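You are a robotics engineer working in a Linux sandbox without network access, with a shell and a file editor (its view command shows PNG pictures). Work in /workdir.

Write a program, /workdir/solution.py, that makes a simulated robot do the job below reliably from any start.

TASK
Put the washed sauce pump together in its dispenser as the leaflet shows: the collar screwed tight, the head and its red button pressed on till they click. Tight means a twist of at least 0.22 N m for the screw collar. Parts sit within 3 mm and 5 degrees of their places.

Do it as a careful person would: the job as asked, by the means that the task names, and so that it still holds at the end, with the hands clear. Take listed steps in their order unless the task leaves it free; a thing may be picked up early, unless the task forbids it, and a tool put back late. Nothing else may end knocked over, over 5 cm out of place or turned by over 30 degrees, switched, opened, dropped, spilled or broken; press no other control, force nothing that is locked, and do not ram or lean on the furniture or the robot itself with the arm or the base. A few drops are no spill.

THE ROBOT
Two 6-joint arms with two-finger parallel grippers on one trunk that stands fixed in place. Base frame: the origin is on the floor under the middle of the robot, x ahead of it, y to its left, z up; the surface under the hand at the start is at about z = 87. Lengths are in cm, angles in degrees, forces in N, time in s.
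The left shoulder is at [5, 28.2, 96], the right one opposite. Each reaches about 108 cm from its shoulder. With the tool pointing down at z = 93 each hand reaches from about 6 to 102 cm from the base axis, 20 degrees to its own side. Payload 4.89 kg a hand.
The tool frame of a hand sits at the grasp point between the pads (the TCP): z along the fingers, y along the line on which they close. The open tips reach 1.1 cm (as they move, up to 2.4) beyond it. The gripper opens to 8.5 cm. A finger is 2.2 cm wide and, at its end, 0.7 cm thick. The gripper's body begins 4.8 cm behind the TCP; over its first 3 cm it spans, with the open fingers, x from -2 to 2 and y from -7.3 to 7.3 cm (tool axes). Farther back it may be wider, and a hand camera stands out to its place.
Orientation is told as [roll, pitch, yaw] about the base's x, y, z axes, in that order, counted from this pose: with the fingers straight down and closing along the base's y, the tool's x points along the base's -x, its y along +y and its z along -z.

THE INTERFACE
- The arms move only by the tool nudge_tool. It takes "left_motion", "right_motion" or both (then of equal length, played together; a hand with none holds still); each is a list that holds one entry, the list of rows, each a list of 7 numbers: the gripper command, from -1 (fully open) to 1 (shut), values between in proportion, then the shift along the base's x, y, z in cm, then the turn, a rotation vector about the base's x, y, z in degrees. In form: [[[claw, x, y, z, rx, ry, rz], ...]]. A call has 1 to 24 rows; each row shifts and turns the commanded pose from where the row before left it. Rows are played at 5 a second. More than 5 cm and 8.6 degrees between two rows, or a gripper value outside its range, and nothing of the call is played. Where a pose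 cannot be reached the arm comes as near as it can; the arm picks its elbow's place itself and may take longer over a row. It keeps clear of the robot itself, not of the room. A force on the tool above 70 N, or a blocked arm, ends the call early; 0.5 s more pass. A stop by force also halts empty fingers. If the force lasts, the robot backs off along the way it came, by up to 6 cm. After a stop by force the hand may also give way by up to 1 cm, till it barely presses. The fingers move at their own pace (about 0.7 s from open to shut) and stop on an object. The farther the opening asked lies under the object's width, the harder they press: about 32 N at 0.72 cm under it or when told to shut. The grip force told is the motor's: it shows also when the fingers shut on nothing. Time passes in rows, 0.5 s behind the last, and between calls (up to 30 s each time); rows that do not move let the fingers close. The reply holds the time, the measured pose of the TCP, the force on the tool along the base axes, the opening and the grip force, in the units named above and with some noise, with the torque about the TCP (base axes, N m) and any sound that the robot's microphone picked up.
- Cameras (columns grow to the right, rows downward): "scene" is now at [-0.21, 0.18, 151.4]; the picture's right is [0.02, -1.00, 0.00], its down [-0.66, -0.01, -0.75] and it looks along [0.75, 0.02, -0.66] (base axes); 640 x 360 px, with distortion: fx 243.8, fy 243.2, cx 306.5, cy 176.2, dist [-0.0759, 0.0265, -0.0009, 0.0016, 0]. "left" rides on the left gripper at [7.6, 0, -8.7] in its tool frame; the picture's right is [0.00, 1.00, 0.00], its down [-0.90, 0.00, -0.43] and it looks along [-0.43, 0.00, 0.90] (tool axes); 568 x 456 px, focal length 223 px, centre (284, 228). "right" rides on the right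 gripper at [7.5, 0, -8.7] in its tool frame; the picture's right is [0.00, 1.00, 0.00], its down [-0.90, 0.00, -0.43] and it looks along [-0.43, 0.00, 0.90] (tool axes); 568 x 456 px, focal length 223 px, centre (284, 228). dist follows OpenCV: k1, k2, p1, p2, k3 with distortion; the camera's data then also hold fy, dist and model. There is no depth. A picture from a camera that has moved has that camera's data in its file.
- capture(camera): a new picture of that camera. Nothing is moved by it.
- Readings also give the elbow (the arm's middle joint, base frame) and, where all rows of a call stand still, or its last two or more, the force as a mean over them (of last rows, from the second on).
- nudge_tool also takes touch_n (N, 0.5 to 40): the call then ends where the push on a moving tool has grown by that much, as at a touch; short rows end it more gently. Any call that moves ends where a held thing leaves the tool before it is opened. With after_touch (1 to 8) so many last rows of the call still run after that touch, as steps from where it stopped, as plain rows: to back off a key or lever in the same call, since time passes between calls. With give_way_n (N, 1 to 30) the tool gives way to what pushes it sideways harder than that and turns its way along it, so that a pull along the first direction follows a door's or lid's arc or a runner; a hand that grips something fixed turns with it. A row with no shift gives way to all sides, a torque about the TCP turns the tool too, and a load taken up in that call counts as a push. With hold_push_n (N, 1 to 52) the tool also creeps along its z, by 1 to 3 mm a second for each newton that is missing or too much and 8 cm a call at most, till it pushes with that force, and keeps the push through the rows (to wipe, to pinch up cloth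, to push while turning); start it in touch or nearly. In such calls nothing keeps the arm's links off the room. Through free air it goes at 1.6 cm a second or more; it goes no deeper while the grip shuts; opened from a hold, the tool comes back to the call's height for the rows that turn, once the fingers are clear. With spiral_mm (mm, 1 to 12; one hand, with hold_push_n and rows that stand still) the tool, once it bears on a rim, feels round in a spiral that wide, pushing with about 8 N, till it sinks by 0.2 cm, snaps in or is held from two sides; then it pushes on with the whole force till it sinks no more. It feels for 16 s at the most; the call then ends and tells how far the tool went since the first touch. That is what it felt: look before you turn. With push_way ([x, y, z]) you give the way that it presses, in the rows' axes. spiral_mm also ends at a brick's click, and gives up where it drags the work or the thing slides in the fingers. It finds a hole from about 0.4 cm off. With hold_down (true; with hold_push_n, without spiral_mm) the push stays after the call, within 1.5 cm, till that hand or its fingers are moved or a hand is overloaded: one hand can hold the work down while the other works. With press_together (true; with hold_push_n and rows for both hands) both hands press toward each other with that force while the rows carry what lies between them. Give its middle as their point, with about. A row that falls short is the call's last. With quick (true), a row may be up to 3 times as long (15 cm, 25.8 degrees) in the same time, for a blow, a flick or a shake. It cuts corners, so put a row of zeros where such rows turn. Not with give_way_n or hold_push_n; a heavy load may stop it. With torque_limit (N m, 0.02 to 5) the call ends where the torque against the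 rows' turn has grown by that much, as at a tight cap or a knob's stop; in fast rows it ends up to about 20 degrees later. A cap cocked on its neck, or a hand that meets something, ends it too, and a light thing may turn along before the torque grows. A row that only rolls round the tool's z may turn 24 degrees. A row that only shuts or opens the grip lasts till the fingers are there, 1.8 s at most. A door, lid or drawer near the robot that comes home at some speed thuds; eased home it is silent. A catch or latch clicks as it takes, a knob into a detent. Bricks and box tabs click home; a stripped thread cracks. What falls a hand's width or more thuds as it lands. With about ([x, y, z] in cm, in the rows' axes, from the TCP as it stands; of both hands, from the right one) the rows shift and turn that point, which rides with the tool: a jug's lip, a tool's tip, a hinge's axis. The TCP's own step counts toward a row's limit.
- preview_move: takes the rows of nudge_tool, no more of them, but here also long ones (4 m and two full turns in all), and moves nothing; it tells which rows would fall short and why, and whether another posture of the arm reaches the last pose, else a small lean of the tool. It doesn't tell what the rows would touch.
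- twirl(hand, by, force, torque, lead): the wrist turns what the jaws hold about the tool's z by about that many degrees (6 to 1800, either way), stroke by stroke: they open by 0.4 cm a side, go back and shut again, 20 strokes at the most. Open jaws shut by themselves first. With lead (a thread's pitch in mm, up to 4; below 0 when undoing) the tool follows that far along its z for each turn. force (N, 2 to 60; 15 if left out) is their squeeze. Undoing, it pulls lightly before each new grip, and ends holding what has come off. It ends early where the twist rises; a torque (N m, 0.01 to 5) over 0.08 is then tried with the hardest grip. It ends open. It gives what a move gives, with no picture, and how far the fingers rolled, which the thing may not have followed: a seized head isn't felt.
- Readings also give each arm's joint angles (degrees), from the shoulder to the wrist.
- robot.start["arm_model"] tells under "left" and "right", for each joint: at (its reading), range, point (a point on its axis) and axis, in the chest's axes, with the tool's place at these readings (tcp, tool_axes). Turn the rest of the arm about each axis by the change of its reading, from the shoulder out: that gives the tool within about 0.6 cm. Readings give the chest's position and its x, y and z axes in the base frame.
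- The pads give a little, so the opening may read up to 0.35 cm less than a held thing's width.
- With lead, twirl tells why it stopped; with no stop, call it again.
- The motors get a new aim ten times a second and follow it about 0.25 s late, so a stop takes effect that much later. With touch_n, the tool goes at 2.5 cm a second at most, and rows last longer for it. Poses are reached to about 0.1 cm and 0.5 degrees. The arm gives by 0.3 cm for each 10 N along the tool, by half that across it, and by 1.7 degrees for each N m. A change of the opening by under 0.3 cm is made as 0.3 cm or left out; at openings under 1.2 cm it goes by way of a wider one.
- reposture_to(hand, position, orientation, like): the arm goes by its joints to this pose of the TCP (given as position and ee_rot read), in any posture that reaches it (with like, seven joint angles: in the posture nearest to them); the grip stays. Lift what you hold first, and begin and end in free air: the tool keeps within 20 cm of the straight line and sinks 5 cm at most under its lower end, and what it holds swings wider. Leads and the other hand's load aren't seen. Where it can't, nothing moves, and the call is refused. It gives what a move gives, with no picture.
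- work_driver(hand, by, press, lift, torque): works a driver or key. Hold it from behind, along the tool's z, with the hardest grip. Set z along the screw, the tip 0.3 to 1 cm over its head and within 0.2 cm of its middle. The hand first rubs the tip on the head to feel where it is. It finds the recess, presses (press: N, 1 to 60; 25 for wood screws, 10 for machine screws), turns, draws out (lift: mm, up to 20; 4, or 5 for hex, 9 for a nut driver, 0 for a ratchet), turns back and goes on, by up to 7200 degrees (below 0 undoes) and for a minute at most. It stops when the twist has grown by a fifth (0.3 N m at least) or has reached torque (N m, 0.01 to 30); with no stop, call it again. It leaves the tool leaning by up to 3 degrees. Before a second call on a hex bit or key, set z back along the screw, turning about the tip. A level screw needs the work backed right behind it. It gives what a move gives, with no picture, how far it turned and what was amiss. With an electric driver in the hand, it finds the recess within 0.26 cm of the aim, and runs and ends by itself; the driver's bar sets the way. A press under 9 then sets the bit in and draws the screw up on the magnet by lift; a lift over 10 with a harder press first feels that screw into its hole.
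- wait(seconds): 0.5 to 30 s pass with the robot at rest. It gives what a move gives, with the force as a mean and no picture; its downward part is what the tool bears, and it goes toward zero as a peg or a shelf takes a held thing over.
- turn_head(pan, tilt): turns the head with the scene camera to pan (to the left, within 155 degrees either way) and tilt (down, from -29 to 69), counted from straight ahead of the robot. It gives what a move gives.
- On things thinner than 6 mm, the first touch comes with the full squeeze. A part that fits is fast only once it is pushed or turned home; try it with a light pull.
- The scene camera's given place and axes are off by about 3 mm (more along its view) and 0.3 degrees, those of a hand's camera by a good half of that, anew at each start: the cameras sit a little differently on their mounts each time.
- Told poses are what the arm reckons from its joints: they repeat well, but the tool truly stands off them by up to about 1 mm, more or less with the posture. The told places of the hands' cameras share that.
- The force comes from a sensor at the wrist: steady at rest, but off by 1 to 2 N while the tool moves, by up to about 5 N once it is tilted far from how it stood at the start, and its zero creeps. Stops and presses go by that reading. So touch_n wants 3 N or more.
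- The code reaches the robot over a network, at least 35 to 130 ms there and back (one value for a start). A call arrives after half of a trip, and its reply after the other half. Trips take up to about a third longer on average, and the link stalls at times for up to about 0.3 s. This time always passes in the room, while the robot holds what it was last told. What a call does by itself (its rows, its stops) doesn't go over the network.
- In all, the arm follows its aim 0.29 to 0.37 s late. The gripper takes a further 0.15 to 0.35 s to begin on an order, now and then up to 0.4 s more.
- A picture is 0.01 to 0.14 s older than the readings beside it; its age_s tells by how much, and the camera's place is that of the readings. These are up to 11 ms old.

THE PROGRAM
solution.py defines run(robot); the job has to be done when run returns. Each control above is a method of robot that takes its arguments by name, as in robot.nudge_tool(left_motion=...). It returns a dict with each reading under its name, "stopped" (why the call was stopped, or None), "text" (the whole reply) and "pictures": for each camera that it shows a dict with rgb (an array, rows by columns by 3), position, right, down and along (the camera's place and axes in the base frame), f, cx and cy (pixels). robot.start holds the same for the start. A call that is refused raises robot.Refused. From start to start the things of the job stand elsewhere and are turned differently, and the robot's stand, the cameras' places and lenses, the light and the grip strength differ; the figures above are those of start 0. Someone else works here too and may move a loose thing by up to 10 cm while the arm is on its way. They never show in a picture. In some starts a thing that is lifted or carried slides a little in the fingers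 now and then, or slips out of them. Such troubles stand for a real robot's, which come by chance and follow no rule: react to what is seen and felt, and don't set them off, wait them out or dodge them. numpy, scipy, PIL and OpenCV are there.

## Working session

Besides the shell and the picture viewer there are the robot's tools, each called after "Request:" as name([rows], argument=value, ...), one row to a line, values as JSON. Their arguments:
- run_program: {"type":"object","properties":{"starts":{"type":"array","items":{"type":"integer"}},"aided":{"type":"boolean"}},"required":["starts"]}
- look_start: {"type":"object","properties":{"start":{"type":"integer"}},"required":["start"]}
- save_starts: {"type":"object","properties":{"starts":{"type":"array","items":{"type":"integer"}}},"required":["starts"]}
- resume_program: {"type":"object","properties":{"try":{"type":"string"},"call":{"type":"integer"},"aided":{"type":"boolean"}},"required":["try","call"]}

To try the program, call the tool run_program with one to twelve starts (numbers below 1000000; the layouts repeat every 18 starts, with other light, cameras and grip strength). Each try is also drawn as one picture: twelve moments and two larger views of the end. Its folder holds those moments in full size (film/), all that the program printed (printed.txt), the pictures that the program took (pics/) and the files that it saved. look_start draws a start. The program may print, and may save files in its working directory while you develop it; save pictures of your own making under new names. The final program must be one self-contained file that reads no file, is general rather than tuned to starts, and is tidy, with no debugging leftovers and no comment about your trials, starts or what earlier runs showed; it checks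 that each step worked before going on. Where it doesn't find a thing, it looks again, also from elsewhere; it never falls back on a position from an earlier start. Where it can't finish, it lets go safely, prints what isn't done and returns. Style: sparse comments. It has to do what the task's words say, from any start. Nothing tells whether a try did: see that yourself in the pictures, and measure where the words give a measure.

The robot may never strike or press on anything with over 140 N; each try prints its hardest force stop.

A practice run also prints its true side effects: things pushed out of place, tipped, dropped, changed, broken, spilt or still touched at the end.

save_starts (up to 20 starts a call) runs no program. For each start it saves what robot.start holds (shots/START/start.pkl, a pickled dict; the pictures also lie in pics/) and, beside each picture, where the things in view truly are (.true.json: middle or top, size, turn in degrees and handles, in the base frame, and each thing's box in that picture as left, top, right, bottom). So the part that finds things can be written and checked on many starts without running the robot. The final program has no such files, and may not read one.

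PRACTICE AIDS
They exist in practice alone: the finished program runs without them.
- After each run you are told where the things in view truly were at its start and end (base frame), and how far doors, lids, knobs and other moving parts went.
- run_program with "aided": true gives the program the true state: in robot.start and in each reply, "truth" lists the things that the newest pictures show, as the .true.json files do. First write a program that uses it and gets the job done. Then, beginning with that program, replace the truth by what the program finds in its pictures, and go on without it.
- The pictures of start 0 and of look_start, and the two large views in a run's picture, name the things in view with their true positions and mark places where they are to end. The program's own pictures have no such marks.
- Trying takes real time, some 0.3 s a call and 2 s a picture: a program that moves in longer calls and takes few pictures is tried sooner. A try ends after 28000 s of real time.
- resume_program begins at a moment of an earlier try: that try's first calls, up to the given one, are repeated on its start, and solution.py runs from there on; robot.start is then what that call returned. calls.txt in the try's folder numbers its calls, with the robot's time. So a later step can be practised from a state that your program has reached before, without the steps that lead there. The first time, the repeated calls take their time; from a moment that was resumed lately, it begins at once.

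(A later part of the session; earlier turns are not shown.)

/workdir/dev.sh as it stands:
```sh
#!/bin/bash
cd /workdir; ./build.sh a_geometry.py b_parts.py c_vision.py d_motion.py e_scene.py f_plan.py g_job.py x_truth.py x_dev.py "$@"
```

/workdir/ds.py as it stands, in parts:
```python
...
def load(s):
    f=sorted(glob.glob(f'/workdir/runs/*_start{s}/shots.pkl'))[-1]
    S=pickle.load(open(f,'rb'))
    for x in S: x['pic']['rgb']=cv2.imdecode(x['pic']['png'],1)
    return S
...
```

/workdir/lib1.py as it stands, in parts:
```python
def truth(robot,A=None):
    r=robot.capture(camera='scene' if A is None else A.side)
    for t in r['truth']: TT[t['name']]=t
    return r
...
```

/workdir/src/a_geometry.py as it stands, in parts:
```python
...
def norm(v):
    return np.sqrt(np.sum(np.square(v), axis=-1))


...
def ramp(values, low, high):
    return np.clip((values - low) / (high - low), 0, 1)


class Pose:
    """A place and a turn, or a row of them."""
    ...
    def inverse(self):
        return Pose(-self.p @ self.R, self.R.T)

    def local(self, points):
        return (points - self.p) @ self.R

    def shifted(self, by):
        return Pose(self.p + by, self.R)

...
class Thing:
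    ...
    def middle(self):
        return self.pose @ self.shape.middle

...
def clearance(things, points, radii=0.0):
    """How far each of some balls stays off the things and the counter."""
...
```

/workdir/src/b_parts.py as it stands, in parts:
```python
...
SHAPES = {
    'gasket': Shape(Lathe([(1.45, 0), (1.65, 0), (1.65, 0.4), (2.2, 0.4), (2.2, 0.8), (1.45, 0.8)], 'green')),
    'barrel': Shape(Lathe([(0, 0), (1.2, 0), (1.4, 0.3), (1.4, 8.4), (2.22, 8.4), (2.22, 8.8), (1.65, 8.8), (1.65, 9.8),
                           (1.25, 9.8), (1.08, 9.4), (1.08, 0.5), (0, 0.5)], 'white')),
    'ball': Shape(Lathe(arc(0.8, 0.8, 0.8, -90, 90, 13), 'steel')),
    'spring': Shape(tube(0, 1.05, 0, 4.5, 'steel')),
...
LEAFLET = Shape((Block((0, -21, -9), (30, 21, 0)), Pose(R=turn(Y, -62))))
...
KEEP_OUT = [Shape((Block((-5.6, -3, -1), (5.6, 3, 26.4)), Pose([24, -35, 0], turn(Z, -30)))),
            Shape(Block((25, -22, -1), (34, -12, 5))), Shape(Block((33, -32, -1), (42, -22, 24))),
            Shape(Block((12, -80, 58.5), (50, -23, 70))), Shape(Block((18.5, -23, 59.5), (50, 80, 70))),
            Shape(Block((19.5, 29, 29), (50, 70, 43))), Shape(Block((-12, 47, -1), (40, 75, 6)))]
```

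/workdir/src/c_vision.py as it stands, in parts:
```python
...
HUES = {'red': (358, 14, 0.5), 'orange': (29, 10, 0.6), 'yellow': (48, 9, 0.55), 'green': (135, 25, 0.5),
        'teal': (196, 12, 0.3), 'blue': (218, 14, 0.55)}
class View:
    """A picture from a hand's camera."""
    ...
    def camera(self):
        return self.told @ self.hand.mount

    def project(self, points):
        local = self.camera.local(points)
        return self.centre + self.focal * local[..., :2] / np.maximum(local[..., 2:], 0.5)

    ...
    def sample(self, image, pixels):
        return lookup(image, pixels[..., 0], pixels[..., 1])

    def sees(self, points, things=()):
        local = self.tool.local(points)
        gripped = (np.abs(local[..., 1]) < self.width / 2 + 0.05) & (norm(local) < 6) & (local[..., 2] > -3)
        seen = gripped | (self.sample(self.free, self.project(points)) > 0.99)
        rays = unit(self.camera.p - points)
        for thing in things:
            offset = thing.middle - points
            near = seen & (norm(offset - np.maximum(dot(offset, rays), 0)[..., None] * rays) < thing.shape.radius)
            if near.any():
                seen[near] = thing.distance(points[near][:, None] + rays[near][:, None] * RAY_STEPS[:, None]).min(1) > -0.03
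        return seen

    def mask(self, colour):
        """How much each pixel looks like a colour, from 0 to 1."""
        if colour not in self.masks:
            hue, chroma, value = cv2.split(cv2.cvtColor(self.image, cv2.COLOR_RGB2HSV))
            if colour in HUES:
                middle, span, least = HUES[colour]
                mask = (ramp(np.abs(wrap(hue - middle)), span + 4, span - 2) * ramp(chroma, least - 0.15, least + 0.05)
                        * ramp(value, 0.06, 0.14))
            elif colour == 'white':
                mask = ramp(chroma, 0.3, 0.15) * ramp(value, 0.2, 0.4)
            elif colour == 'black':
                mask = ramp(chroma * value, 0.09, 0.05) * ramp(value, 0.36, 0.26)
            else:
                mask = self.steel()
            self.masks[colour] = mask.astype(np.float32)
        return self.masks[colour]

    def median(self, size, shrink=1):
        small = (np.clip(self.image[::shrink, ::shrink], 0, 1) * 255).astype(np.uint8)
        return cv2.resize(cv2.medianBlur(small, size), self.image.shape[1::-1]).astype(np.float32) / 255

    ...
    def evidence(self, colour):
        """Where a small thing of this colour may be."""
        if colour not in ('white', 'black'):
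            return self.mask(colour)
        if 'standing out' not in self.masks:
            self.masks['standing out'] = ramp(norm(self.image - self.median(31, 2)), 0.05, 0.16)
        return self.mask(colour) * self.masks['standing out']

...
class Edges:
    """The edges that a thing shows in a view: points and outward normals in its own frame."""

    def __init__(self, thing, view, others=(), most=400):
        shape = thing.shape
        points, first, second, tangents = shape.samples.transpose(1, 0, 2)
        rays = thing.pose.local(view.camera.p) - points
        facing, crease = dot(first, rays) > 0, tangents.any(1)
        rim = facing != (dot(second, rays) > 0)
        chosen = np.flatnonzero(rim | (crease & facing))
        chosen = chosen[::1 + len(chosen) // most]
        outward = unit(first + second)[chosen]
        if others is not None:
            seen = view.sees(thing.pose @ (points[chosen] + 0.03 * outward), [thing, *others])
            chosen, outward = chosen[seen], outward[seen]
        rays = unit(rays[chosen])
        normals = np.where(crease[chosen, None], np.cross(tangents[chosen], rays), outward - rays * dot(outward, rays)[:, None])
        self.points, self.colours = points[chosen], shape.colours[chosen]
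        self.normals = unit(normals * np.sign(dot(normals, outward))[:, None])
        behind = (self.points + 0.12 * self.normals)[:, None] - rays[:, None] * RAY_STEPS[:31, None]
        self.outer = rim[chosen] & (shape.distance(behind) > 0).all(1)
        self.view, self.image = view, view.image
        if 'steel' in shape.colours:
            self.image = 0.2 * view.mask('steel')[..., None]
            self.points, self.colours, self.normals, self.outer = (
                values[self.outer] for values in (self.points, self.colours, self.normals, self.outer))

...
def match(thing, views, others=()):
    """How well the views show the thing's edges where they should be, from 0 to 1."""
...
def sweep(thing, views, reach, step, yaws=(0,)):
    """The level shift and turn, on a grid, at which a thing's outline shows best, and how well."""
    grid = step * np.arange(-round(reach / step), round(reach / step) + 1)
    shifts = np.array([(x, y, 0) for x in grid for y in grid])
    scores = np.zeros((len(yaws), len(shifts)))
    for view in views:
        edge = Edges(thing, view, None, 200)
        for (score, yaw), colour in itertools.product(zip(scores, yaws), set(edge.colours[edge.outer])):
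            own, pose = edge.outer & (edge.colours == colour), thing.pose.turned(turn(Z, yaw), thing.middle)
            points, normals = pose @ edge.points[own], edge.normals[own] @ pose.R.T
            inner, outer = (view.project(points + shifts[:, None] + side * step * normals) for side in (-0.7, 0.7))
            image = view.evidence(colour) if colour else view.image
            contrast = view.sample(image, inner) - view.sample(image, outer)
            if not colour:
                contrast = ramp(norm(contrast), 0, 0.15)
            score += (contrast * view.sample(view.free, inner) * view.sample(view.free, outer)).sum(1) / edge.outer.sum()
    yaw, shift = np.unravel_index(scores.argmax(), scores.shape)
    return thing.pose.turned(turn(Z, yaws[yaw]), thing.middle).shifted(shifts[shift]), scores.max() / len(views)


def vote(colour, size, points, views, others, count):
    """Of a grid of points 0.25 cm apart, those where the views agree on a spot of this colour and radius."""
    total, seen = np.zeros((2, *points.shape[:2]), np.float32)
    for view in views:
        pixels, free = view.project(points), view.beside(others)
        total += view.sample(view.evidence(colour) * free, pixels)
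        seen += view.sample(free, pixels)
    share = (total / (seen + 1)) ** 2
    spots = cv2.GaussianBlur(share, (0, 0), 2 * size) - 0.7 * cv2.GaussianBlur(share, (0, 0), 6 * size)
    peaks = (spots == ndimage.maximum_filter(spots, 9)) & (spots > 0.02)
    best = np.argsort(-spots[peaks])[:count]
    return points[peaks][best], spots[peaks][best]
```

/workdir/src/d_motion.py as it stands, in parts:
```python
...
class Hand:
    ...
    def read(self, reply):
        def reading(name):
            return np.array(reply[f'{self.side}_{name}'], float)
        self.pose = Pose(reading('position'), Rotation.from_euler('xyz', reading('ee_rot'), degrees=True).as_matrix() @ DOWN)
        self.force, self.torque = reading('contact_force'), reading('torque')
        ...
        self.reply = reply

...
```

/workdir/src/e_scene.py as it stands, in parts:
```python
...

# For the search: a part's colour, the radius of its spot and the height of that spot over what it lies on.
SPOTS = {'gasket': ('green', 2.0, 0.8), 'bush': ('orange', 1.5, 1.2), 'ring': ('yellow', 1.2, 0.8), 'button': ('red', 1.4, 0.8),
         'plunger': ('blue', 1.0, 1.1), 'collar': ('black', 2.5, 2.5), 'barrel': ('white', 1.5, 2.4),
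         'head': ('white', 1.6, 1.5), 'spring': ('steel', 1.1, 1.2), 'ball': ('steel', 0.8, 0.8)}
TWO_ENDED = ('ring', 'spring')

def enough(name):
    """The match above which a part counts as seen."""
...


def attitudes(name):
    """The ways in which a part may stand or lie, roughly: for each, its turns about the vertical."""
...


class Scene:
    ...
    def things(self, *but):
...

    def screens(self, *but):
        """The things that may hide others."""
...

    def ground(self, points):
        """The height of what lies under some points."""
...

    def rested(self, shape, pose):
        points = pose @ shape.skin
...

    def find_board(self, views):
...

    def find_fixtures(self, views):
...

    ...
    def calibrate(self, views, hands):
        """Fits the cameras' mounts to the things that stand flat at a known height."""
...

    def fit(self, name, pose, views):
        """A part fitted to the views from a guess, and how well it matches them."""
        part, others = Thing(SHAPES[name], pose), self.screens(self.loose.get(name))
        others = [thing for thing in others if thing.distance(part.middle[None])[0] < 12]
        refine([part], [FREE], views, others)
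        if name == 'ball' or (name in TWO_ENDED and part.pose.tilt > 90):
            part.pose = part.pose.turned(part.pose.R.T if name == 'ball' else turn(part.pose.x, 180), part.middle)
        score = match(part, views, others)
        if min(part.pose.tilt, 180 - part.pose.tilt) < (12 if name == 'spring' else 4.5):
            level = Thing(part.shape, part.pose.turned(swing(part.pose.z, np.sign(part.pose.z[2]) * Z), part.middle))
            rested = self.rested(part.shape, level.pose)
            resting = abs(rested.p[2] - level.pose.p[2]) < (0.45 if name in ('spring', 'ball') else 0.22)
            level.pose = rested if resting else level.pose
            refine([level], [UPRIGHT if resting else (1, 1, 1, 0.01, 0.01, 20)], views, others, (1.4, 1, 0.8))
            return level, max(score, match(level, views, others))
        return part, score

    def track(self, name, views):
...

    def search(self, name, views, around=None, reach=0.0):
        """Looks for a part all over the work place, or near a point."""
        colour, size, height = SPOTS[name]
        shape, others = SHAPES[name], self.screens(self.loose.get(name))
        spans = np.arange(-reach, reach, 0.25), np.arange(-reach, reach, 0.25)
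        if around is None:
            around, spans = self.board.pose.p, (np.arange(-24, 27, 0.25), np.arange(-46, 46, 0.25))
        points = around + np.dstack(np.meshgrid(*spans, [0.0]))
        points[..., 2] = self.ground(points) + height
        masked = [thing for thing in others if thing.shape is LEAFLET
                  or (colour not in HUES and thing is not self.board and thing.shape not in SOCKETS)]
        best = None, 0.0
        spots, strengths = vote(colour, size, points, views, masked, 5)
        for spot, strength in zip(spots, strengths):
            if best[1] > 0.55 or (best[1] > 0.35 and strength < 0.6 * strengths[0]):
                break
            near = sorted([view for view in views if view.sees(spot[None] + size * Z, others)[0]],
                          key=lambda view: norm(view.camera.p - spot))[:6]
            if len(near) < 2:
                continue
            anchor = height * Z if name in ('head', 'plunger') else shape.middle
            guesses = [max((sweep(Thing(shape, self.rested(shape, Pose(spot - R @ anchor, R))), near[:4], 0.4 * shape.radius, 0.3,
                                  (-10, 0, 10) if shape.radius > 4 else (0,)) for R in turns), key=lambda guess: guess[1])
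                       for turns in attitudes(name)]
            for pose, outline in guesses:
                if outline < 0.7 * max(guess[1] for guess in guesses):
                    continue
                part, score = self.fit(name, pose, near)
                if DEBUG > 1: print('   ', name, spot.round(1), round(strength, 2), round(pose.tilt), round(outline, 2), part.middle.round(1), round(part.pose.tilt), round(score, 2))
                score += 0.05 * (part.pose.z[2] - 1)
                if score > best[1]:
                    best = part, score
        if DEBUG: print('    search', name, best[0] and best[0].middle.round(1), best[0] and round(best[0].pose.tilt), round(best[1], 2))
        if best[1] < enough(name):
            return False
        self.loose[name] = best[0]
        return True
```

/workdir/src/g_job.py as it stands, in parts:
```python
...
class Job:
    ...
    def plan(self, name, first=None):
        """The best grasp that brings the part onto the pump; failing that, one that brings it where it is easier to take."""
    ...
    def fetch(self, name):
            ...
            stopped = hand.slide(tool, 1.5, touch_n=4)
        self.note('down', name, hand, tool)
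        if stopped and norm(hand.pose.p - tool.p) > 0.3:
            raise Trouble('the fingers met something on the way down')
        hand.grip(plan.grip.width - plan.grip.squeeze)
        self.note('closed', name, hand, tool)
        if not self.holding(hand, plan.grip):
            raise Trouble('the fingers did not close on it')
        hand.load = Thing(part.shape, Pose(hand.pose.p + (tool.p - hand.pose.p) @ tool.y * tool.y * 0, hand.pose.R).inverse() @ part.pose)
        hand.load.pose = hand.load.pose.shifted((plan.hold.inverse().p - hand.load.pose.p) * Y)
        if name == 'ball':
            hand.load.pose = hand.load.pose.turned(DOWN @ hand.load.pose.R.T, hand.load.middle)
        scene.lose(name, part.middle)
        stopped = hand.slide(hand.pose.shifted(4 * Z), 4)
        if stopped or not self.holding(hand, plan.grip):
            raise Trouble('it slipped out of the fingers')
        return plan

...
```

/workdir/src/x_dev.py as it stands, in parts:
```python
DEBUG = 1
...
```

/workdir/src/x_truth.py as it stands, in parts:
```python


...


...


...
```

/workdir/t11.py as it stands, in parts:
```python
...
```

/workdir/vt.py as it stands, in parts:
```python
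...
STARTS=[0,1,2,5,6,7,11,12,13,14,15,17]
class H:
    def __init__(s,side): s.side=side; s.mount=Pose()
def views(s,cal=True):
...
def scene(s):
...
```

```bash
cd /workdir && python3 t11.py
```

```text
0 gask l 0.0 0/0 g0.4|barr l 0.0 0/0 g1.0|ball l 0.3 0/0 g1.0|spri l 6.2 34/60 g1.0 13s|plun r 0.1 0/0 g1.0|bush l 1.2 5/20 g1.0|coll r 0.0 0/0 g1.0|ring r 0.1 0/0 g1.0|head r 4.4 34/40 g1.0 5s|butt l 0.2 6/0 g1.0
1 gask l 0.0 0/0 g0.4|barr l 0.0 0/0 g1.0|ball l 0.0 0/0 g1.0|spri l 5.1 41/50 g1.0 13s|plun r 0.0 0/0 g1.0|bush r 0.0 0/0 g1.0|coll r 0.0 0/0 g1.0|ring r 1.0 10/10 g1.0|head r 0.1 0/0 g1.0|butt l 0.8 22/0 g1.0
2 gask l 0.0 0/0 g0.4|barr l 0.0 0/0 g1.0|ball l 0.8 10/10 g1.0|spri l 0.0 0/0 g1.0|plun r 0.0 0/0 g1.0|bush r 0.4 6/0 g1.0|coll r 0.0 0/0 g1.0|ring r 1.4 10/10 g1.0 1s|head r 0.1 0/0 g1.0|butt l 1.7 4/30 g1.0
5 gask l 0.4 0/0 g0.4|barr l 1.1 10/10 g1.0|ball r 0.0 0/0 g1.0|spri l 4.6 29/60 g1.0 10s|plun r 0.0 0/0 g1.0|bush r* 4.1 30/60 g1.0 15s|coll r 0.0 0/0 g1.0|ring r 0.1 0/0 g1.0|head r 0.1 0/0 g1.0|butt r 1.1 16/10 g1.0
6 gask l 0.0 0/0 g0.4|barr l 0.0 0/0 g1.0|ball l 0.9 0/0 g1.0|spri l 0.0 0/0 g1.0|plun r 0.1 0/0 g1.0|bush r 2.7 3/50 g1.0 3s|coll l 0.0 0/0 g1.0|ring r 1.3 31/0 g1.0|head r 0.2 0/0 g1.0|butt l* 3.6 30/60 g1.0 13s
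7 gask l 0.0 0/0 g0.4|barr l 0.0 0/0 g1.0|ball l 0.1 0/0 g1.0|spri l 0.0 0/0 g1.0|plun r 0.0 0/0 g1.0|bush r 0.1 0/0 g1.0|coll r 0.0 0/0 g1.0|ring r 2.3 10/40 g1.0 3s|head r 0.3 0/0 g1.0|butt r 0.9 25/0 g1.0
11 gask l 0.0 0/0 g0.4|barr l 0.0 0/0 g1.0|ball l 0.2 0/0 g1.0|spri l 0.0 0/0 g1.0|plun r 0.0 0/0 g1.0|bush r 0.0 0/0 g1.0|coll r 0.0 0/0 g1.0|ring r 0.1 0/0 g1.0|head r 0.4 5/0 g1.0|butt l 1.9 33/0 g1.0 1s
12 gask l 0.0 0/0 g0.4|barr l 0.0 0/0 g1.0|ball l 0.0 0/0 g1.0|spri l 0.0 0/0 g1.0|plun r 0.0 0/0 g1.0|bush r 0.8 20/0 g1.0|coll r 0.6 4/10 g1.0|ring r 0.1 0/0 g1.0|head r 0.2 0/0 g1.0|butt l 0.0 0/0 g1.0
13 gask l 0.0 0/0 g0.4|barr l 0.0 0/0 g1.0|ball l 0.4 0/0 g1.0|spri l 0.8 10/10 g1.0|plun r 0.4 0/0 g1.0|bush r 0.6 0/0 g1.0|coll r 0.3 0/0 g1.0|ring r 0.5 0/0 g1.0|head r 1.8 10/10 g1.0 1s|butt l* 4.0 30/60 g1.0 14s
14 gask l 0.0 0/0 g0.4|barr l 0.0 0/0 g1.0|ball l 0.0 0/0 g1.0|spri l 0.0 0/0 g1.0|plun r 0.0 0/0 g1.0|bush r 0.0 0/0 g1.0|coll r 0.0 0/0 g1.0|ring r 0.1 0/0 g1.0|head r 0.9 5/10 g1.0|butt l 0.1 0/0 g1.0
15 gask l 0.0 0/0 g0.4|barr l 0.0 0/0 g1.0|ball l 0.8 0/0 g1.0|spri l 4.4 48/40 g1.0 13s|plun r 0.0 0/0 g1.0|bush r 1.2 28/0 g1.0|coll r 0.0 0/0 g1.0|ring r 0.8 10/10 g1.0|head r 0.2 0/0 g1.0|butt l 0.7 8/10 g1.0
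17 gask l 0.0 0/0 g0.4|barr l 0.0 0/0 g1.0|ball l 0.2 0/0 g1.0|spri l 0.0 0/0 g1.0|plun r 0.0 0/0 g1.0|bush r 0.1 0/0 g1.0|coll r 0.0 0/0 g1.0|ring r 0.1 0/0 g1.0|head r 0.1 0/0 g1.0|butt l 1.4 9/20 g1.0
```

```bash
cd /workdir && python3 - <<'E'
g=open('src/g_job.py').read()
i=g.index("        hand.load = Thing(part.shape, Pose(hand.pose.p +"); j=g.index("        if name == 'ball':\n            hand.load.pose")
g=g[:i]+'''        hand.load = Thing(part.shape, hand.pose.inverse() @ part.pose)
        hand.load.pose = hand.load.pose.shifted((plan.hold.local(part.shape.middle) - hand.load.middle) * Y)
'''+g[j:]
open('src/g_job.py','w').write(g)
E
./dev.sh
```

```text
(no output)
```

Request:
run_program(starts=[9,16], aided=true)

```text
start 9: the program ran to its end; ended at 101 s after 36 calls; force stops 0; side effects: none; picture: runs/018_start9/film.png
truly, at the start (base frame, cm): neck gasket middle [56.5, 20.5, 88.7], turned -90.0 degrees; pump barrel middle [65.0, 20.5, 92.7], turned -90.0 degrees; valve ball middle [61.0, 29.7, 88.6], turned -9.0 degrees; return spring middle [69.7, 17.8, 90.0], turned 6.0 degrees; pump plunger middle [65.0, -9.5, 92.5], turned -90.0 degrees; guide bush middle [69.8, 2.0, 88.7], turned -91.0 degrees; portion ring middle [62.5, -29.2, 87.6], turned -136.0 degrees; screw collar middle [58.2, -16.1, 90.1], turned -161.0 degrees; pump head middle [47.9, -10.9, 89.3], turned 84.0 degrees; push button middle [48.9, 17.1, 88.5], turned 158.0 degrees; sauce dispenser middle [56.0, 4.5, 93.4], turned -90.0 degrees; striped glass cloth middle [86.6, 44.8, 120.9], its own corners [[96.2, 48.3, 118.6], [91.8, 34.4, 119.2], [91.7, 35.2, 121.6], [73.7, 55.9, 122.2]], 25% lying open; sanitiser spray trigger middle [76.8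, -28.7, 109.5], turned to -0.0 degrees (shut 0.0, open 20.0); sauce pump parts board middle [59.0, 4.5, 88.6], turned -90.0 degrees; sauce pump leaflet middle [84.5, 14.7, 100.3], turned -87.0 degrees
truly, at the end (base frame, cm): neck gasket middle [56.5, 20.5, 88.7], turned -90.0 degrees; pump barrel middle [65.0, 20.5, 92.7], turned -90.0 degrees; valve ball middle [61.0, 29.7, 88.6], turned -9.0 degrees; return spring middle [69.7, 17.8, 90.0], turned 6.0 degrees; pump plunger middle [65.0, -9.5, 92.5], turned -90.0 degrees; guide bush middle [69.8, 2.0, 88.7], turned -91.0 degrees; portion ring middle [62.5, -29.2, 87.6], turned -136.0 degrees; screw collar middle [58.2, -16.1, 90.1], turned -161.0 degrees; pump head middle [47.9, -10.9, 89.3], turned 84.0 degrees; push button middle [48.9, 17.1, 88.5], turned 158.0 degrees; dish cloth middle [61.0, -49.5, 87.1], its own corners [[49.1, -37.7, 87.4], [49.1, -61.4, 87.2], [73.0, -61.4, 87.1], [73.0, -37.6, 87.3]], 100% lying open; dinner plate middle [61.0, 65.5, 88.2], turned -180.0 degrees; sanitiser spray trigger middle [76.8, -28.7, 109.5], turned to -0.0 degrees (shut 0.0, open 20.0)
truly, parts that move: sanitiser spray trigger turns from 0 (shut) to 20 (open) degrees: -0 at the start, -0 to -0 on the way, -0 at the end; detergent pump head slides from 0 (shut) to 18 (open) mm: -0 at the start, -0 to -0 on the way, -0 at the end
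    dispenser [-0.17 -0.16 -0.  ] 0.56
    search gasket [56.7 20.5 88.9] 158 0.36
    search bush [69.8  1.9 88.7] 0 0.67
    search ring [ 62.5 -29.3  87.6] 0 0.73
    search button [48.9 17.1 88.5] 0 0.79
    search plunger [65.  -9.6 92.5] 0 0.58
    search collar [ 58.1 -16.1  90.1] 180 0.34
    search barrel [65.  20.5 92.7] 0 0.72
    search head [ 47.8 -11.   89.4] 0 0.52
    search spring [69.9 17.7 90.1] 0 0.35
    search ball [61.1 29.7 88.6] 0 0.34
== gasket call 26
gasket: no grasp reaches it
== gasket call 28
gasket: no grasp reaches it
== gasket call 30
gasket: no grasp reaches it
== gasket call 32
gasket: no grasp reaches it
not done gasket

start 16: the program ran to its end; ended at 98 s after 36 calls; force stops 0; side effects: none; picture: runs/018_start16/film.png
truly, at the start (base frame, cm): neck gasket middle [66.5, 10.5, 88.7], turned -90.0 degrees; pump barrel middle [75.0, 10.5, 92.7], turned -90.0 degrees; valve ball middle [71.1, 20.5, 88.6], turned 142.0 degrees; return spring middle [60.6, 15.4, 90.0], turned 13.0 degrees; pump plunger middle [75.0, -19.5, 92.5], turned -90.0 degrees; guide bush middle [79.8, 0.4, 88.7], turned 33.0 degrees; portion ring middle [76.2, -37.3, 87.6], turned 14.0 degrees; screw collar middle [66.9, -20.9, 90.1], turned 44.0 degrees; pump head middle [76.7, -27.9, 89.3], turned 28.0 degrees; push button middle [57.6, 5.2, 88.5], turned 165.0 degrees; sauce dispenser middle [66.0, -5.5, 93.4], turned -90.0 degrees; sauce pump parts board middle [69.0, -5.5, 88.6], turned -90.0 degrees
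truly, at the end (base frame, cm): neck gasket middle [66.5, 10.5, 88.7], turned -90.0 degrees; pump barrel middle [75.0, 10.5, 92.7], turned -90.0 degrees; valve ball middle [71.1, 20.5, 88.6], turned 142.0 degrees; return spring middle [60.6, 15.4, 90.0], turned 13.0 degrees; pump plunger middle [75.0, -19.5, 92.5], turned -90.0 degrees; guide bush middle [79.8, 0.4, 88.7], turned 33.0 degrees; portion ring middle [76.2, -37.3, 87.6], turned 14.0 degrees; screw collar middle [66.9, -20.9, 90.1], turned 44.0 degrees; pump head middle [76.7, -27.9, 89.3], turned 28.0 degrees; push button middle [57.6, 5.2, 88.5], turned 165.0 degrees
truly, parts that move: detergent pump head slides from 0 (shut) to 18 (open) mm: -0 at the start, -0 to -0 on the way, -0 at the end
    dispenser [-0.05 -0.01 -0.  ] 0.65
    search gasket [66.6 10.6 88.9] 159 0.37
    search bush [79.7  0.4 88.9] 0 0.71
    search ring [ 76.3 -37.1  87.6] 0 0.71
    search button [57.6  5.2 88.5] 0 0.71
    search plunger [ 75.1 -19.5  92.5] 0 0.58
    search collar [ 94.  -22.3  89.7] 87 0.18
    search barrel [75.  10.4 92.7] 0 0.73
    search head [ 76.8 -27.8  89.3] 0 0.79
    search spring [60.6 15.3 90. ] 0 0.46
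    search ball [71.1 20.5 88.6] 0 0.27
== gasket call 26
gasket: no grasp reaches it
== gasket call 28
gasket: no grasp reaches it
== gasket call 30
gasket: no grasp reaches it
== gasket call 32
gasket: no grasp reaches it
not done gasket
```

```bash
cd /workdir && cat >> vt.py <<'E'
def dev(folder):
    S=pickle.load(open(glob.glob(f'/workdir/runs/{folder}*/dev.pkl')[0],'rb')); hands={k:H(k) for k in('left','right')}; V=[]
    for x in S:
        h=hands[x['side']]; h.pose=Pose(x['p'],x['R']); h.width=x['width']; h.mount=Pose(*x['mount'])
        x['pic']['rgb']=cv2.imdecode(x['pic']['png'],1)
        v=View(x['pic'],h); v.tag=x['tag']; v.truth=x['truth']; v.rgb=x['pic']['rgb']; v.x=x; V.append(v)
    return V,list(hands.values())
def state(folder,hands,call=None):
    fs=sorted(glob.glob(f'/workdir/runs/{folder}*/state*.pkl'))
    f=fs[0] if call is None else [f for f in fs if int(f[-7:-4])<=call][-1]
    D=pickle.load(open(f,'rb')); sc=Scene()
    for h,m in zip(hands,D['mount']): h.mount=Pose(*m)
    for t,p in zip((sc.board,sc.dispenser,sc.sheet),D['fix']): t.pose=Pose(*p)
    sc.loose={n:Thing(SHAPES[n],Pose(*p)) for n,p in D['loose'].items()}
    sc.fitted={n:Thing(SHAPES[n],Pose(*p)) for n,p in D['fitted'].items()}
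    return sc
E
cat > t12.py <<'E'
import vt
from vt import *
vt.DEBUG=2
V,hands=dev('018_start16'); sc=state('018_start16',hands)
for n in('gasket','collar'): sc.search(n,V[:12])
E
python3 t12.py | head -30
```

```text
    gasket [65.6 11.5 88.6] 0.2 0 0.5 [66.5 10.4 88.7] 0 0.78
    gasket [65.6 11.5 88.6] 0.2 180 0.58 [66.5 10.5 88.8] 180 0.57
    gasket [65.6 11.5 88.6] 0.2 135 0.52 [66.5 10.7 89. ] 154 0.41
    search gasket [66.5 10.4 88.7] 0 0.78
    collar [ 67.3 -22.5  90.3] 0.19 180 0.27 [ 67.  -20.8  90. ] 180 0.27
    collar [ 67.3 -22.5  90.3] 0.19 45 0.21 [ 67.2 -21.6  91.9] 49 0.16
    collar [ 67.3 -22.5  90.3] 0.19 90 0.2 [ 67.  -20.8  90.2] 93 0.13
    collar [ 67.3 -22.5  90.3] 0.19 135 0.23 [ 66.5 -21.1  91.4] 140 0.12
    collar [ 92.8 -21.   89.5] 0.17 180 0.21 [ 94.4 -22.6  88.6] 180 0.21
    collar [ 92.8 -21.   89.5] 0.17 90 0.26 [ 94.  -22.3  89.7] 86 0.23
    collar [ 92.8 -21.   89.5] 0.17 135 0.29 [ 93.8 -22.3  90.1] 131 0.25
    collar [86.8  3.  89.5] 0.04 0 0.05 [85.4  3.1 89.5] 7 0.01
    collar [86.8  3.  89.5] 0.04 45 0.07 [87.9  1.1 90.3] 55 0.02
    collar [86.8  3.  89.5] 0.04 90 0.06 [85.6  3.7 90.1] 84 0.0
    collar [86.8 24.5 89.5] 0.04 45 0.1 [88.  25.3 90.5] 47 0.03
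    collar [86.8 24.5 89.5] 0.04 90 0.09 [85.7 26.  90.2] 84 0.02
    search collar [ 94.  -22.3  89.7] 86 0.18
```

```bash
cd /workdir && python3 - <<'E'
c=open('src/c_vision.py').read()
c=c.replace('''    def sees(self, points, things=()):
        local = self.tool.local(points)
        gripped = (np.abs(local[..., 1]) < self.width / 2 + 0.05) & (norm(local) < 6) & (local[..., 2] > -3)
        seen = gripped | (self.sample(self.free, self.project(points)) > 0.99)
''','''    def sees(self, points, things=(), anywhere=False):
        """Whether points are in sight; with anywhere, only the things count and not the gripper or the picture's frame."""
        local = self.tool.local(points)
        gripped = (np.abs(local[..., 1]) < self.width / 2 + 0.05) & (norm(local) < 6) & (local[..., 2] > -3)
        seen = anywhere | gripped | (self.sample(self.free, self.project(points)) > 0.99)
''')
c=c.replace('''        if others is not None:
            seen = view.sees(thing.pose @ (points[chosen] + 0.03 * outward), [thing, *others])
            chosen, outward = chosen[seen], outward[seen]
''','''        seen = view.sees(thing.pose @ (points[chosen] + 0.03 * outward), [thing, *others], anywhere)
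        chosen, outward = chosen[seen], outward[seen]
''')
c=c.replace("def __init__(self, thing, view, others=(), most=400):","def __init__(self, thing, view, others=(), most=400, anywhere=False):")
c=c.replace("Edges(thing, view, None, 200)","Edges(thing, view, most=150, anywhere=True)")
c=c.replace("self.median(31, 2)","self.median(33, 3)")
c=c.replace("ramp(value, 0.36, 0.26)","ramp(value, 0.44, 0.28)")
c=c.replace("    return points[peaks][best], spots[peaks][best]","    return points[peaks][best], spots[peaks][best]")
c=c.replace("def vote(colour, size, points, views, others, count):","def vote(colour, size, points, views, others):")
c=c.replace("np.argsort(-spots[peaks])[:count]","np.argsort(-spots[peaks])")
open('src/c_vision.py','w').write(c)
e=open('src/e_scene.py').read()
e=e.replace("('green', 2.0, 0.8)","('green', 3.2, 0.9)")
e=e.replace('''        spots, strengths = vote(colour, size, points, views, masked, 5)
        for spot, strength in zip(spots, strengths):
''','''        spots, strengths = vote(colour, size, points, views, masked)
        possible = clearance([thing for thing in self.things() if thing.shape in (LEAFLET, *KEEP_OUT)], spots) > 0
        spots, strengths = spots[possible][:5], strengths[possible][:5]
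        for spot, strength in zip(spots, strengths):
''')
e=e.replace("near[:4], 0.4 * shape.radius, 0.3,","near[:4], min(1.8, 0.5 * shape.radius), 0.3,")
e=e.replace("if outline < 0.7 * max(guess[1] for guess in guesses):","if outline < 0.7 * max(guess[1] for guess in guesses) and pose is not guesses[0][0]:")
e=e.replace("view.sees(spot[None] + size * Z, others)","view.sees(spot[None] + Z, others)")
open('src/e_scene.py','w').write(e)
E
cat > t5.py <<'E'
import vt
from vt import *
def test(s,S,T,hands,first):
    sc=Scene(); sc.find_board(first); sc.find_fixtures(S); sc.calibrate(S,hands)
    o=[]; t0=time.time()
    for n in SPOTS:
        if not sc.search(n,S): o.append(f'{n} NONE !!'); continue
        p=sc.loose[n]; e=norm(p.middle-T[n]['centre']); tt=T[n]['tilt']
        if n in TWO_ENDED: tt=min(tt,180-tt)
        o.append(f"{n[:4]} {match(p,S,sc.screens(p)):.2f}"+(f' e{e:.1f} t{p.pose.tilt:.0f}/{tt:.0f} !!' if e>.4 or (n!='ball' and abs(p.pose.tilt-tt)>6) else ''))
    print(s,' | '.join(o),round(time.time()-t0),flush=True)
for a in sys.argv[1:] or STARTS:
    if isinstance(a,str) and '_' in a:
        V,hands=dev(a); S=V[:12]
        for h in hands: h.mount=Pose()
        test(a,S,S[-1].truth,hands,[S[4],S[10]])
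    else:
        V,hands=views(int(a),False); test(a,[v for v in V if v.tag=='survey'],V[17].truth,hands,[V[4],V[13]])
E
(python3 t5.py 018_start9 018_start16 0 1 2 5 6 & python3 t5.py 7 11 12 13 14 15 17; wait)
```

```text
7 gask 0.71 | bush 0.65 | ring 0.70 | butt 0.69 | plun 0.60 | coll 0.69 | barr 0.72 | head 0.63 | spri 0.37 | ball 0.31 9
018_start9 gask 0.68 | bush 0.66 | ring 0.72 | butt 0.78 | plun 0.56 | coll 0.72 | barr 0.72 | head 0.48 e0.2 t15/0 !! | spri 0.36 | ball 0.32 20
11 gask 0.62 | bush 0.68 | ring 0.66 | butt 0.68 | plun 0.57 | coll 0.57 | barr 0.64 | head 0.65 | spri 0.37 | ball 0.57 10
018_start16 gask 0.73 | bush 0.67 | ring 0.71 | butt 0.72 | plun 0.59 | coll 0.55 | barr 0.70 | head 0.78 | spri 0.34 | ball 0.27 9
12 gask 0.74 | bush 0.66 | ring 0.68 | butt 0.74 | plun 0.61 | coll 0.72 | barr 0.74 | head 0.52 | spri 0.43 | ball 0.32 9
0 gask 0.64 | bush 0.59 | ring 0.67 | butt 0.66 | plun 0.55 | coll 0.65 | barrel NONE !! | head 0.65 | spri 0.42 | ball 0.47 12
13 gask 0.66 | bush 0.68 | ring 0.67 | butt 0.73 | plun 0.55 | coll 0.64 | barr 0.70 | head 0.62 | spri 0.39 | ball 0.28 9
1 gask 0.68 | bush 0.67 | ring 0.67 | butt 0.67 | plun 0.59 | coll 0.62 | barr 0.71 | head 0.79 | spri 0.42 | ball 0.33 10
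14 gask 0.70 | bush 0.67 | ring 0.72 | butt 0.78 | plun 0.59 | coll 0.65 | barrel NONE !! | head 0.69 | spri 0.36 | ball 0.43 11
2 gask 0.67 | bush 0.63 e0.2 t7/0 !! | ring 0.60 | butt 0.71 | plun 0.51 | coll 0.66 | barr 0.65 | head 0.69 | spri 0.38 | ball 0.38 9
15 gask 0.66 | bush 0.46 | ring 0.65 | butt 0.70 | plun 0.51 | coll 0.63 | barr 0.64 | head 0.70 | spri 0.52 | ball 0.39 9
5 gask 0.66 | bush 0.59 e0.7 t0/180 !! | ring 0.49 | butt 0.72 | plun 0.57 | coll 0.57 | barr 0.69 | head 0.75 | spri 0.51 | ball 0.28 10
17 gask 0.69 | bush 0.54 | ring 0.73 | butt 0.76 | plun 0.58 | coll 0.73 | barr 0.72 | head 0.52 | spri 0.44 | ball 0.31 11
6 gask 0.56 | bush 0.51 | ring 0.63 | butt 0.68 | plun 0.55 | coll 0.62 | barr 0.67 | head 0.58 | spri 0.44 | ball 0.40 9
```

```bash
cd /workdir && python3 - <<'E'
e=open('src/e_scene.py').read()
e=e.replace('''            return level, max(score, match(level, views, others))
        return part, score
''','''            part, score = level, max(score, match(level, views, others))
        afloat = abs(clearance(others, part.pose @ part.shape.skin).min())
        return part, score * (1 - 0.6 * ramp(afloat, 0.25, 1.0))
''')
e=e.replace("score += 0.05 * (part.pose.z[2] - 1)","score += 0.025 * (part.pose.z[2] - 1)")
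open('src/e_scene.py','w').write(e)
E
cat > t12.py <<'E'
import vt
from vt import *
vt.DEBUG=2
for s in (0,14):
    V,hands,sc=scene(s); S=[v for v in V if v.tag=='survey']; print(V[0].truth['barrel']['centre'])
    for n in('barrel','head','spring','ball'): del sc.loose[n]
    sc.search('barrel',S)
E
python3 t12.py | head -40
```

```text
[75.9, 5.9, 92.7]
    barrel [ 81.5 -18.1  89.4] 0.53 0 0.21 [ 81.3 -18.3  93. ] 0 0.13
    barrel [ 81.5 -18.1  89.4] 0.53 180 0.19 [ 81.9 -17.9  92.5] 180 0.2
    barrel [ 81.5 -18.1  89.4] 0.53 85 0.17 [ 81.4 -16.7  88.7] 80 0.14
    barrel [56.8 18.9 89.4] 0.35 0 0.12 [56.1 18.1 92.7] 0 0.06
    barrel [56.8 18.9 89.4] 0.35 180 0.12 [55.4 18.7 92.3] 180 0.08
    barrel [56.8 18.9 89.4] 0.35 85 0.13 [55.6 17.9 89. ] 87 0.08
    barrel [56.3 12.9 89.4] 0.3 0 0.14 [56.1 13.2 92.7] 0 0.08
    barrel [56.3 12.9 89.4] 0.3 180 0.12 [55.4 12.6 92.4] 180 0.07
    barrel [56.3 12.9 89.4] 0.3 85 0.12 [56.1 12.3 89.1] 83 0.03
    barrel [ 82.  -13.1  89.4] 0.29 0 0.09 [ 81.8 -12.8  92.7] 0 0.06
    barrel [ 82.  -13.1  89.4] 0.29 85 0.21 [ 81.4 -14.7  88.8] 86 0.17
    barrel [56.5 -9.3 89.4] 0.28 0 0.11 [56.1 -9.8 92.7] 0 0.08
    barrel [56.5 -9.3 89.4] 0.28 180 0.1 [ 55.6 -10.6  92.6] 180 0.09
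    barrel [56.5 -9.3 89.4] 0.28 85 0.14 [55.9 -7.7 88.8] 82 0.11
    search barrel [ 81.9 -17.9  92.5] 180 0.15
[65.9, 3.1, 92.7]
    barrel [ 72.  -25.1  89.4] 0.5 0 0.25 [ 72.2 -25.1  92.4] 0 0.17
    barrel [ 72.  -25.1  89.4] 0.5 180 0.22 [ 72.8 -25.4  92.2] 180 0.21
    barrel [ 46.3 -13.4  89.4] 0.35 0 0.11 [ 46.  -12.8  92.7] 0 0.1
    barrel [ 46.3 -13.4  89.4] 0.35 85 0.15 [ 45.8 -11.9  89.3] 79 0.13
    barrel [46.3 21.4 89.4] 0.26 0 0.13 [46.  22.8 92.7] 0 0.07
    barrel [46.3 21.4 89.4] 0.26 180 0.14 [45.7 22.2 92.6] 180 0.1
    barrel [46.3 21.4 89.4] 0.26 85 0.16 [45.8 20.1 88.1] 84 0.05
    barrel [46.5 12.1 89.4] 0.25 0 0.12 [45.9 10.5 92.7] 0 0.07
    barrel [46.5 12.1 89.4] 0.25 180 0.1 [45.3 10.5 92.2] 180 0.07
    barrel [46.5 12.1 89.4] 0.25 85 0.13 [46.2 13.9 89. ] 93 0.1
    barrel [ 76.5 -24.4  89.4] 0.24 0 0.06 [ 74.9 -25.6  91.9] 0 0.08
    barrel [ 76.5 -24.4  89.4] 0.24 85 0.2 [ 75.7 -23.7  88.7] 89 0.17
    search barrel [ 72.2 -25.1  92.4] 0 0.17
```

```bash
cd /workdir && python3 - <<'E'
e=open('src/e_scene.py').read()
i=e.index('# For the search'); j=e.index('TWO_ENDED =')
e=e[:i]+'''# For the search: a part's colour, the radius of its spot and the heights of that spot over what it lies on.
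SPOTS = {'gasket': ('green', 3.2, [0.9]), 'bush': ('orange', 1.5, [1.2]), 'ring': ('yellow', 1.2, [0.8]),
         'button': ('red', 1.4, [0.8]), 'plunger': ('blue', 1.0, [1.1]), 'collar': ('black', 2.5, [3.2]),
         'barrel': ('white', 1.6, [1.8, 8.6]), 'head': ('white', 1.6, [1.5]), 'spring': ('steel', 1.1, [1.2, 3.6]),
         'ball': ('steel', 0.8, [0.8])}
'''+e[j:]
i=e.index('    def search(')
e=e[:i]+'''    def spots(self, name, views, around, reach):
        """Places that look like a part, each with its strength, the strongest first."""
        colour, size, heights = SPOTS[name]
        spans = np.arange(-reach, reach, 0.25), np.arange(-reach, reach, 0.25)
        if around is None:
            around, spans = self.board.pose.p, (np.arange(-24, 27, 0.25), np.arange(-46, 46, 0.25))
        points = around + np.dstack(np.meshgrid(*spans, [0.0]))
        known = [Thing(LEAFLET, self.sheet.pose)]
        if colour not in HUES:
            known += [self.dispenser, *self.fitted.values(), *(part for other, part in self.loose.items() if other != name)]
        found = []
        for height in heights:
            points[..., 2] = self.ground(points) + height
            found += vote(colour, size, points, views, known)
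        barred = [thing for thing in self.things() if thing.shape in (LEAFLET, *KEEP_OUT)]
        return [(spot, strength) for spot, strength in sorted(found, key=lambda found: -found[1])[:30]
                if clearance(barred, spot[None])[0] > 0][:8]

    def search(self, name, views, around=None, reach=0.0):
        """Looks for a part all over the work place, or near a point."""
        shape, others = SHAPES[name], self.screens(self.loose.get(name))
        anchor = 1.2 * Z if name in ('head', 'plunger') else shape.middle
        yaws = (-10, 0, 10) if shape.radius > 4 else (0,)
        best, most, spots = None, enough(name), self.spots(name, views, around, reach)
        for spot, strength in spots:
            if most > 0.55 or (most > 0.35 and strength < 0.6 * spots[0][1]):
                break
            near = sorted([view for view in views if view.sees(spot[None] + Z, others)[0]],
                          key=lambda view: norm(view.camera.p - spot))[:6]
            if len(near) < 2:
                continue
            guesses = [max((sweep(Thing(shape, self.rested(shape, Pose(spot - R @ anchor, R))), near[:4],
                                  min(1.8, 0.5 * shape.radius), 0.3, yaws) for R in turns), key=lambda guess: guess[1])
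                       for turns in attitudes(name)]
            for pose, outline in guesses:
                if outline < 0.7 * max(guess[1] for guess in guesses) and pose is not guesses[0][0]:
                    continue
                part, score = self.fit(name, pose, near)
                if DEBUG > 1: print('   ', name, spot.round(1), round(strength, 2), round(pose.tilt), round(outline, 2), part.middle.round(1), round(part.pose.tilt), round(score, 2))
                score *= 1 - 0.1 * ramp(part.pose.tilt, 0, 180)
                if score > most:
                    best, most = part, score
        if DEBUG and (around is not None or DEBUG > 1 or not best): print('    search', name, best and best.middle.round(1), best and round(best.pose.tilt), round(most, 2))
        if best:
            self.loose[name] = best
        return best is not None
'''
open('src/e_scene.py','w').write(e)
c=open('src/c_vision.py').read()
c=c.replace('''    best = np.argsort(-spots[peaks])
    return points[peaks][best], spots[peaks][best]''','''    return list(zip(points[peaks], spots[peaks]))''')
open('src/c_vision.py','w').write(c)
E
(python3 t5.py 018_start9 018_start16 0 1 2 5 6 & python3 t5.py 7 11 12 13 14 15 17; wait); ./dev.sh
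```

```text
7 gask 0.71 | bush 0.65 | ring 0.70 | butt 0.69 | plun 0.60 | coll 0.69 | barr 0.71 | head 0.63 | spri 0.37 | ball 0.31 9
018_start9 gask 0.68 | bush 0.66 | ring 0.72 | butt 0.78 | plun 0.56 | coll 0.72 | barr 0.70 | head 0.39 e0.3 t167/0 !! | spri 0.37 | ball 0.32 21
11 gask 0.62 | bush 0.68 | ring 0.66 | butt 0.68 | plun 0.57 | coll 0.57 | barr 0.64 | head 0.65 | spri 0.37 | ball 0.57 9
018_start16 gask 0.73 | bush 0.67 | ring 0.71 | butt 0.72 | plun 0.59 | coll 0.55 | barr 0.70 | head 0.78 | spri 0.34 | ball 0.27 8
12 gask 0.74 | bush 0.66 | ring 0.68 | butt 0.74 | plun 0.61 | coll 0.72 | barr 0.75 | head 0.52 | spri 0.43 | ball 0.32 9
0 gask 0.64 | bush 0.59 | ring 0.67 | butt 0.66 | plun 0.55 | coll 0.65 | barr 0.61 | head 0.65 | spri 0.43 | ball 0.47 8
13 gask 0.66 | bush 0.68 | ring 0.67 | butt 0.73 | plun 0.55 | coll 0.64 | barr 0.70 | head 0.62 | spri 0.39 | ball 0.28 8
1 gask 0.68 | bush 0.67 | ring 0.67 | butt 0.67 | plun 0.59 | coll 0.62 | barr 0.71 | head 0.79 | spri 0.42 | ball 0.33 8
14 gask 0.70 | bush 0.67 | ring 0.72 | butt 0.78 | plun 0.59 | coll 0.65 | barr 0.64 | head 0.69 | spri 0.37 | ball 0.43 8
2 gask 0.67 | bush 0.63 e0.2 t7/0 !! | ring 0.60 | butt 0.71 | plun 0.51 | coll 0.65 | barr 0.65 | head 0.69 | spri 0.38 | ball 0.38 8
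15 gask 0.66 | bush 0.46 | ring 0.65 | butt 0.70 | plun 0.51 | coll 0.63 | barr 0.64 | head 0.70 | spri 0.52 | ball 0.39 7
5 gask 0.66 | bush 0.62 | ring 0.49 | butt 0.72 | plun 0.57 | coll 0.57 | barr 0.69 | head 0.75 | spri 0.51 | ball 0.28 9
17 gask 0.69 | bush 0.54 | ring 0.73 | butt 0.76 | plun 0.58 | coll 0.73 | barr 0.72 | head 0.52 | spri 0.44 | ball 0.31 10
6 gask 0.56 | bush 0.51 | ring 0.63 | butt 0.68 | plun 0.55 | coll 0.62 | barr 0.67 | head 0.58 | spri 0.44 | ball 0.40 9
```

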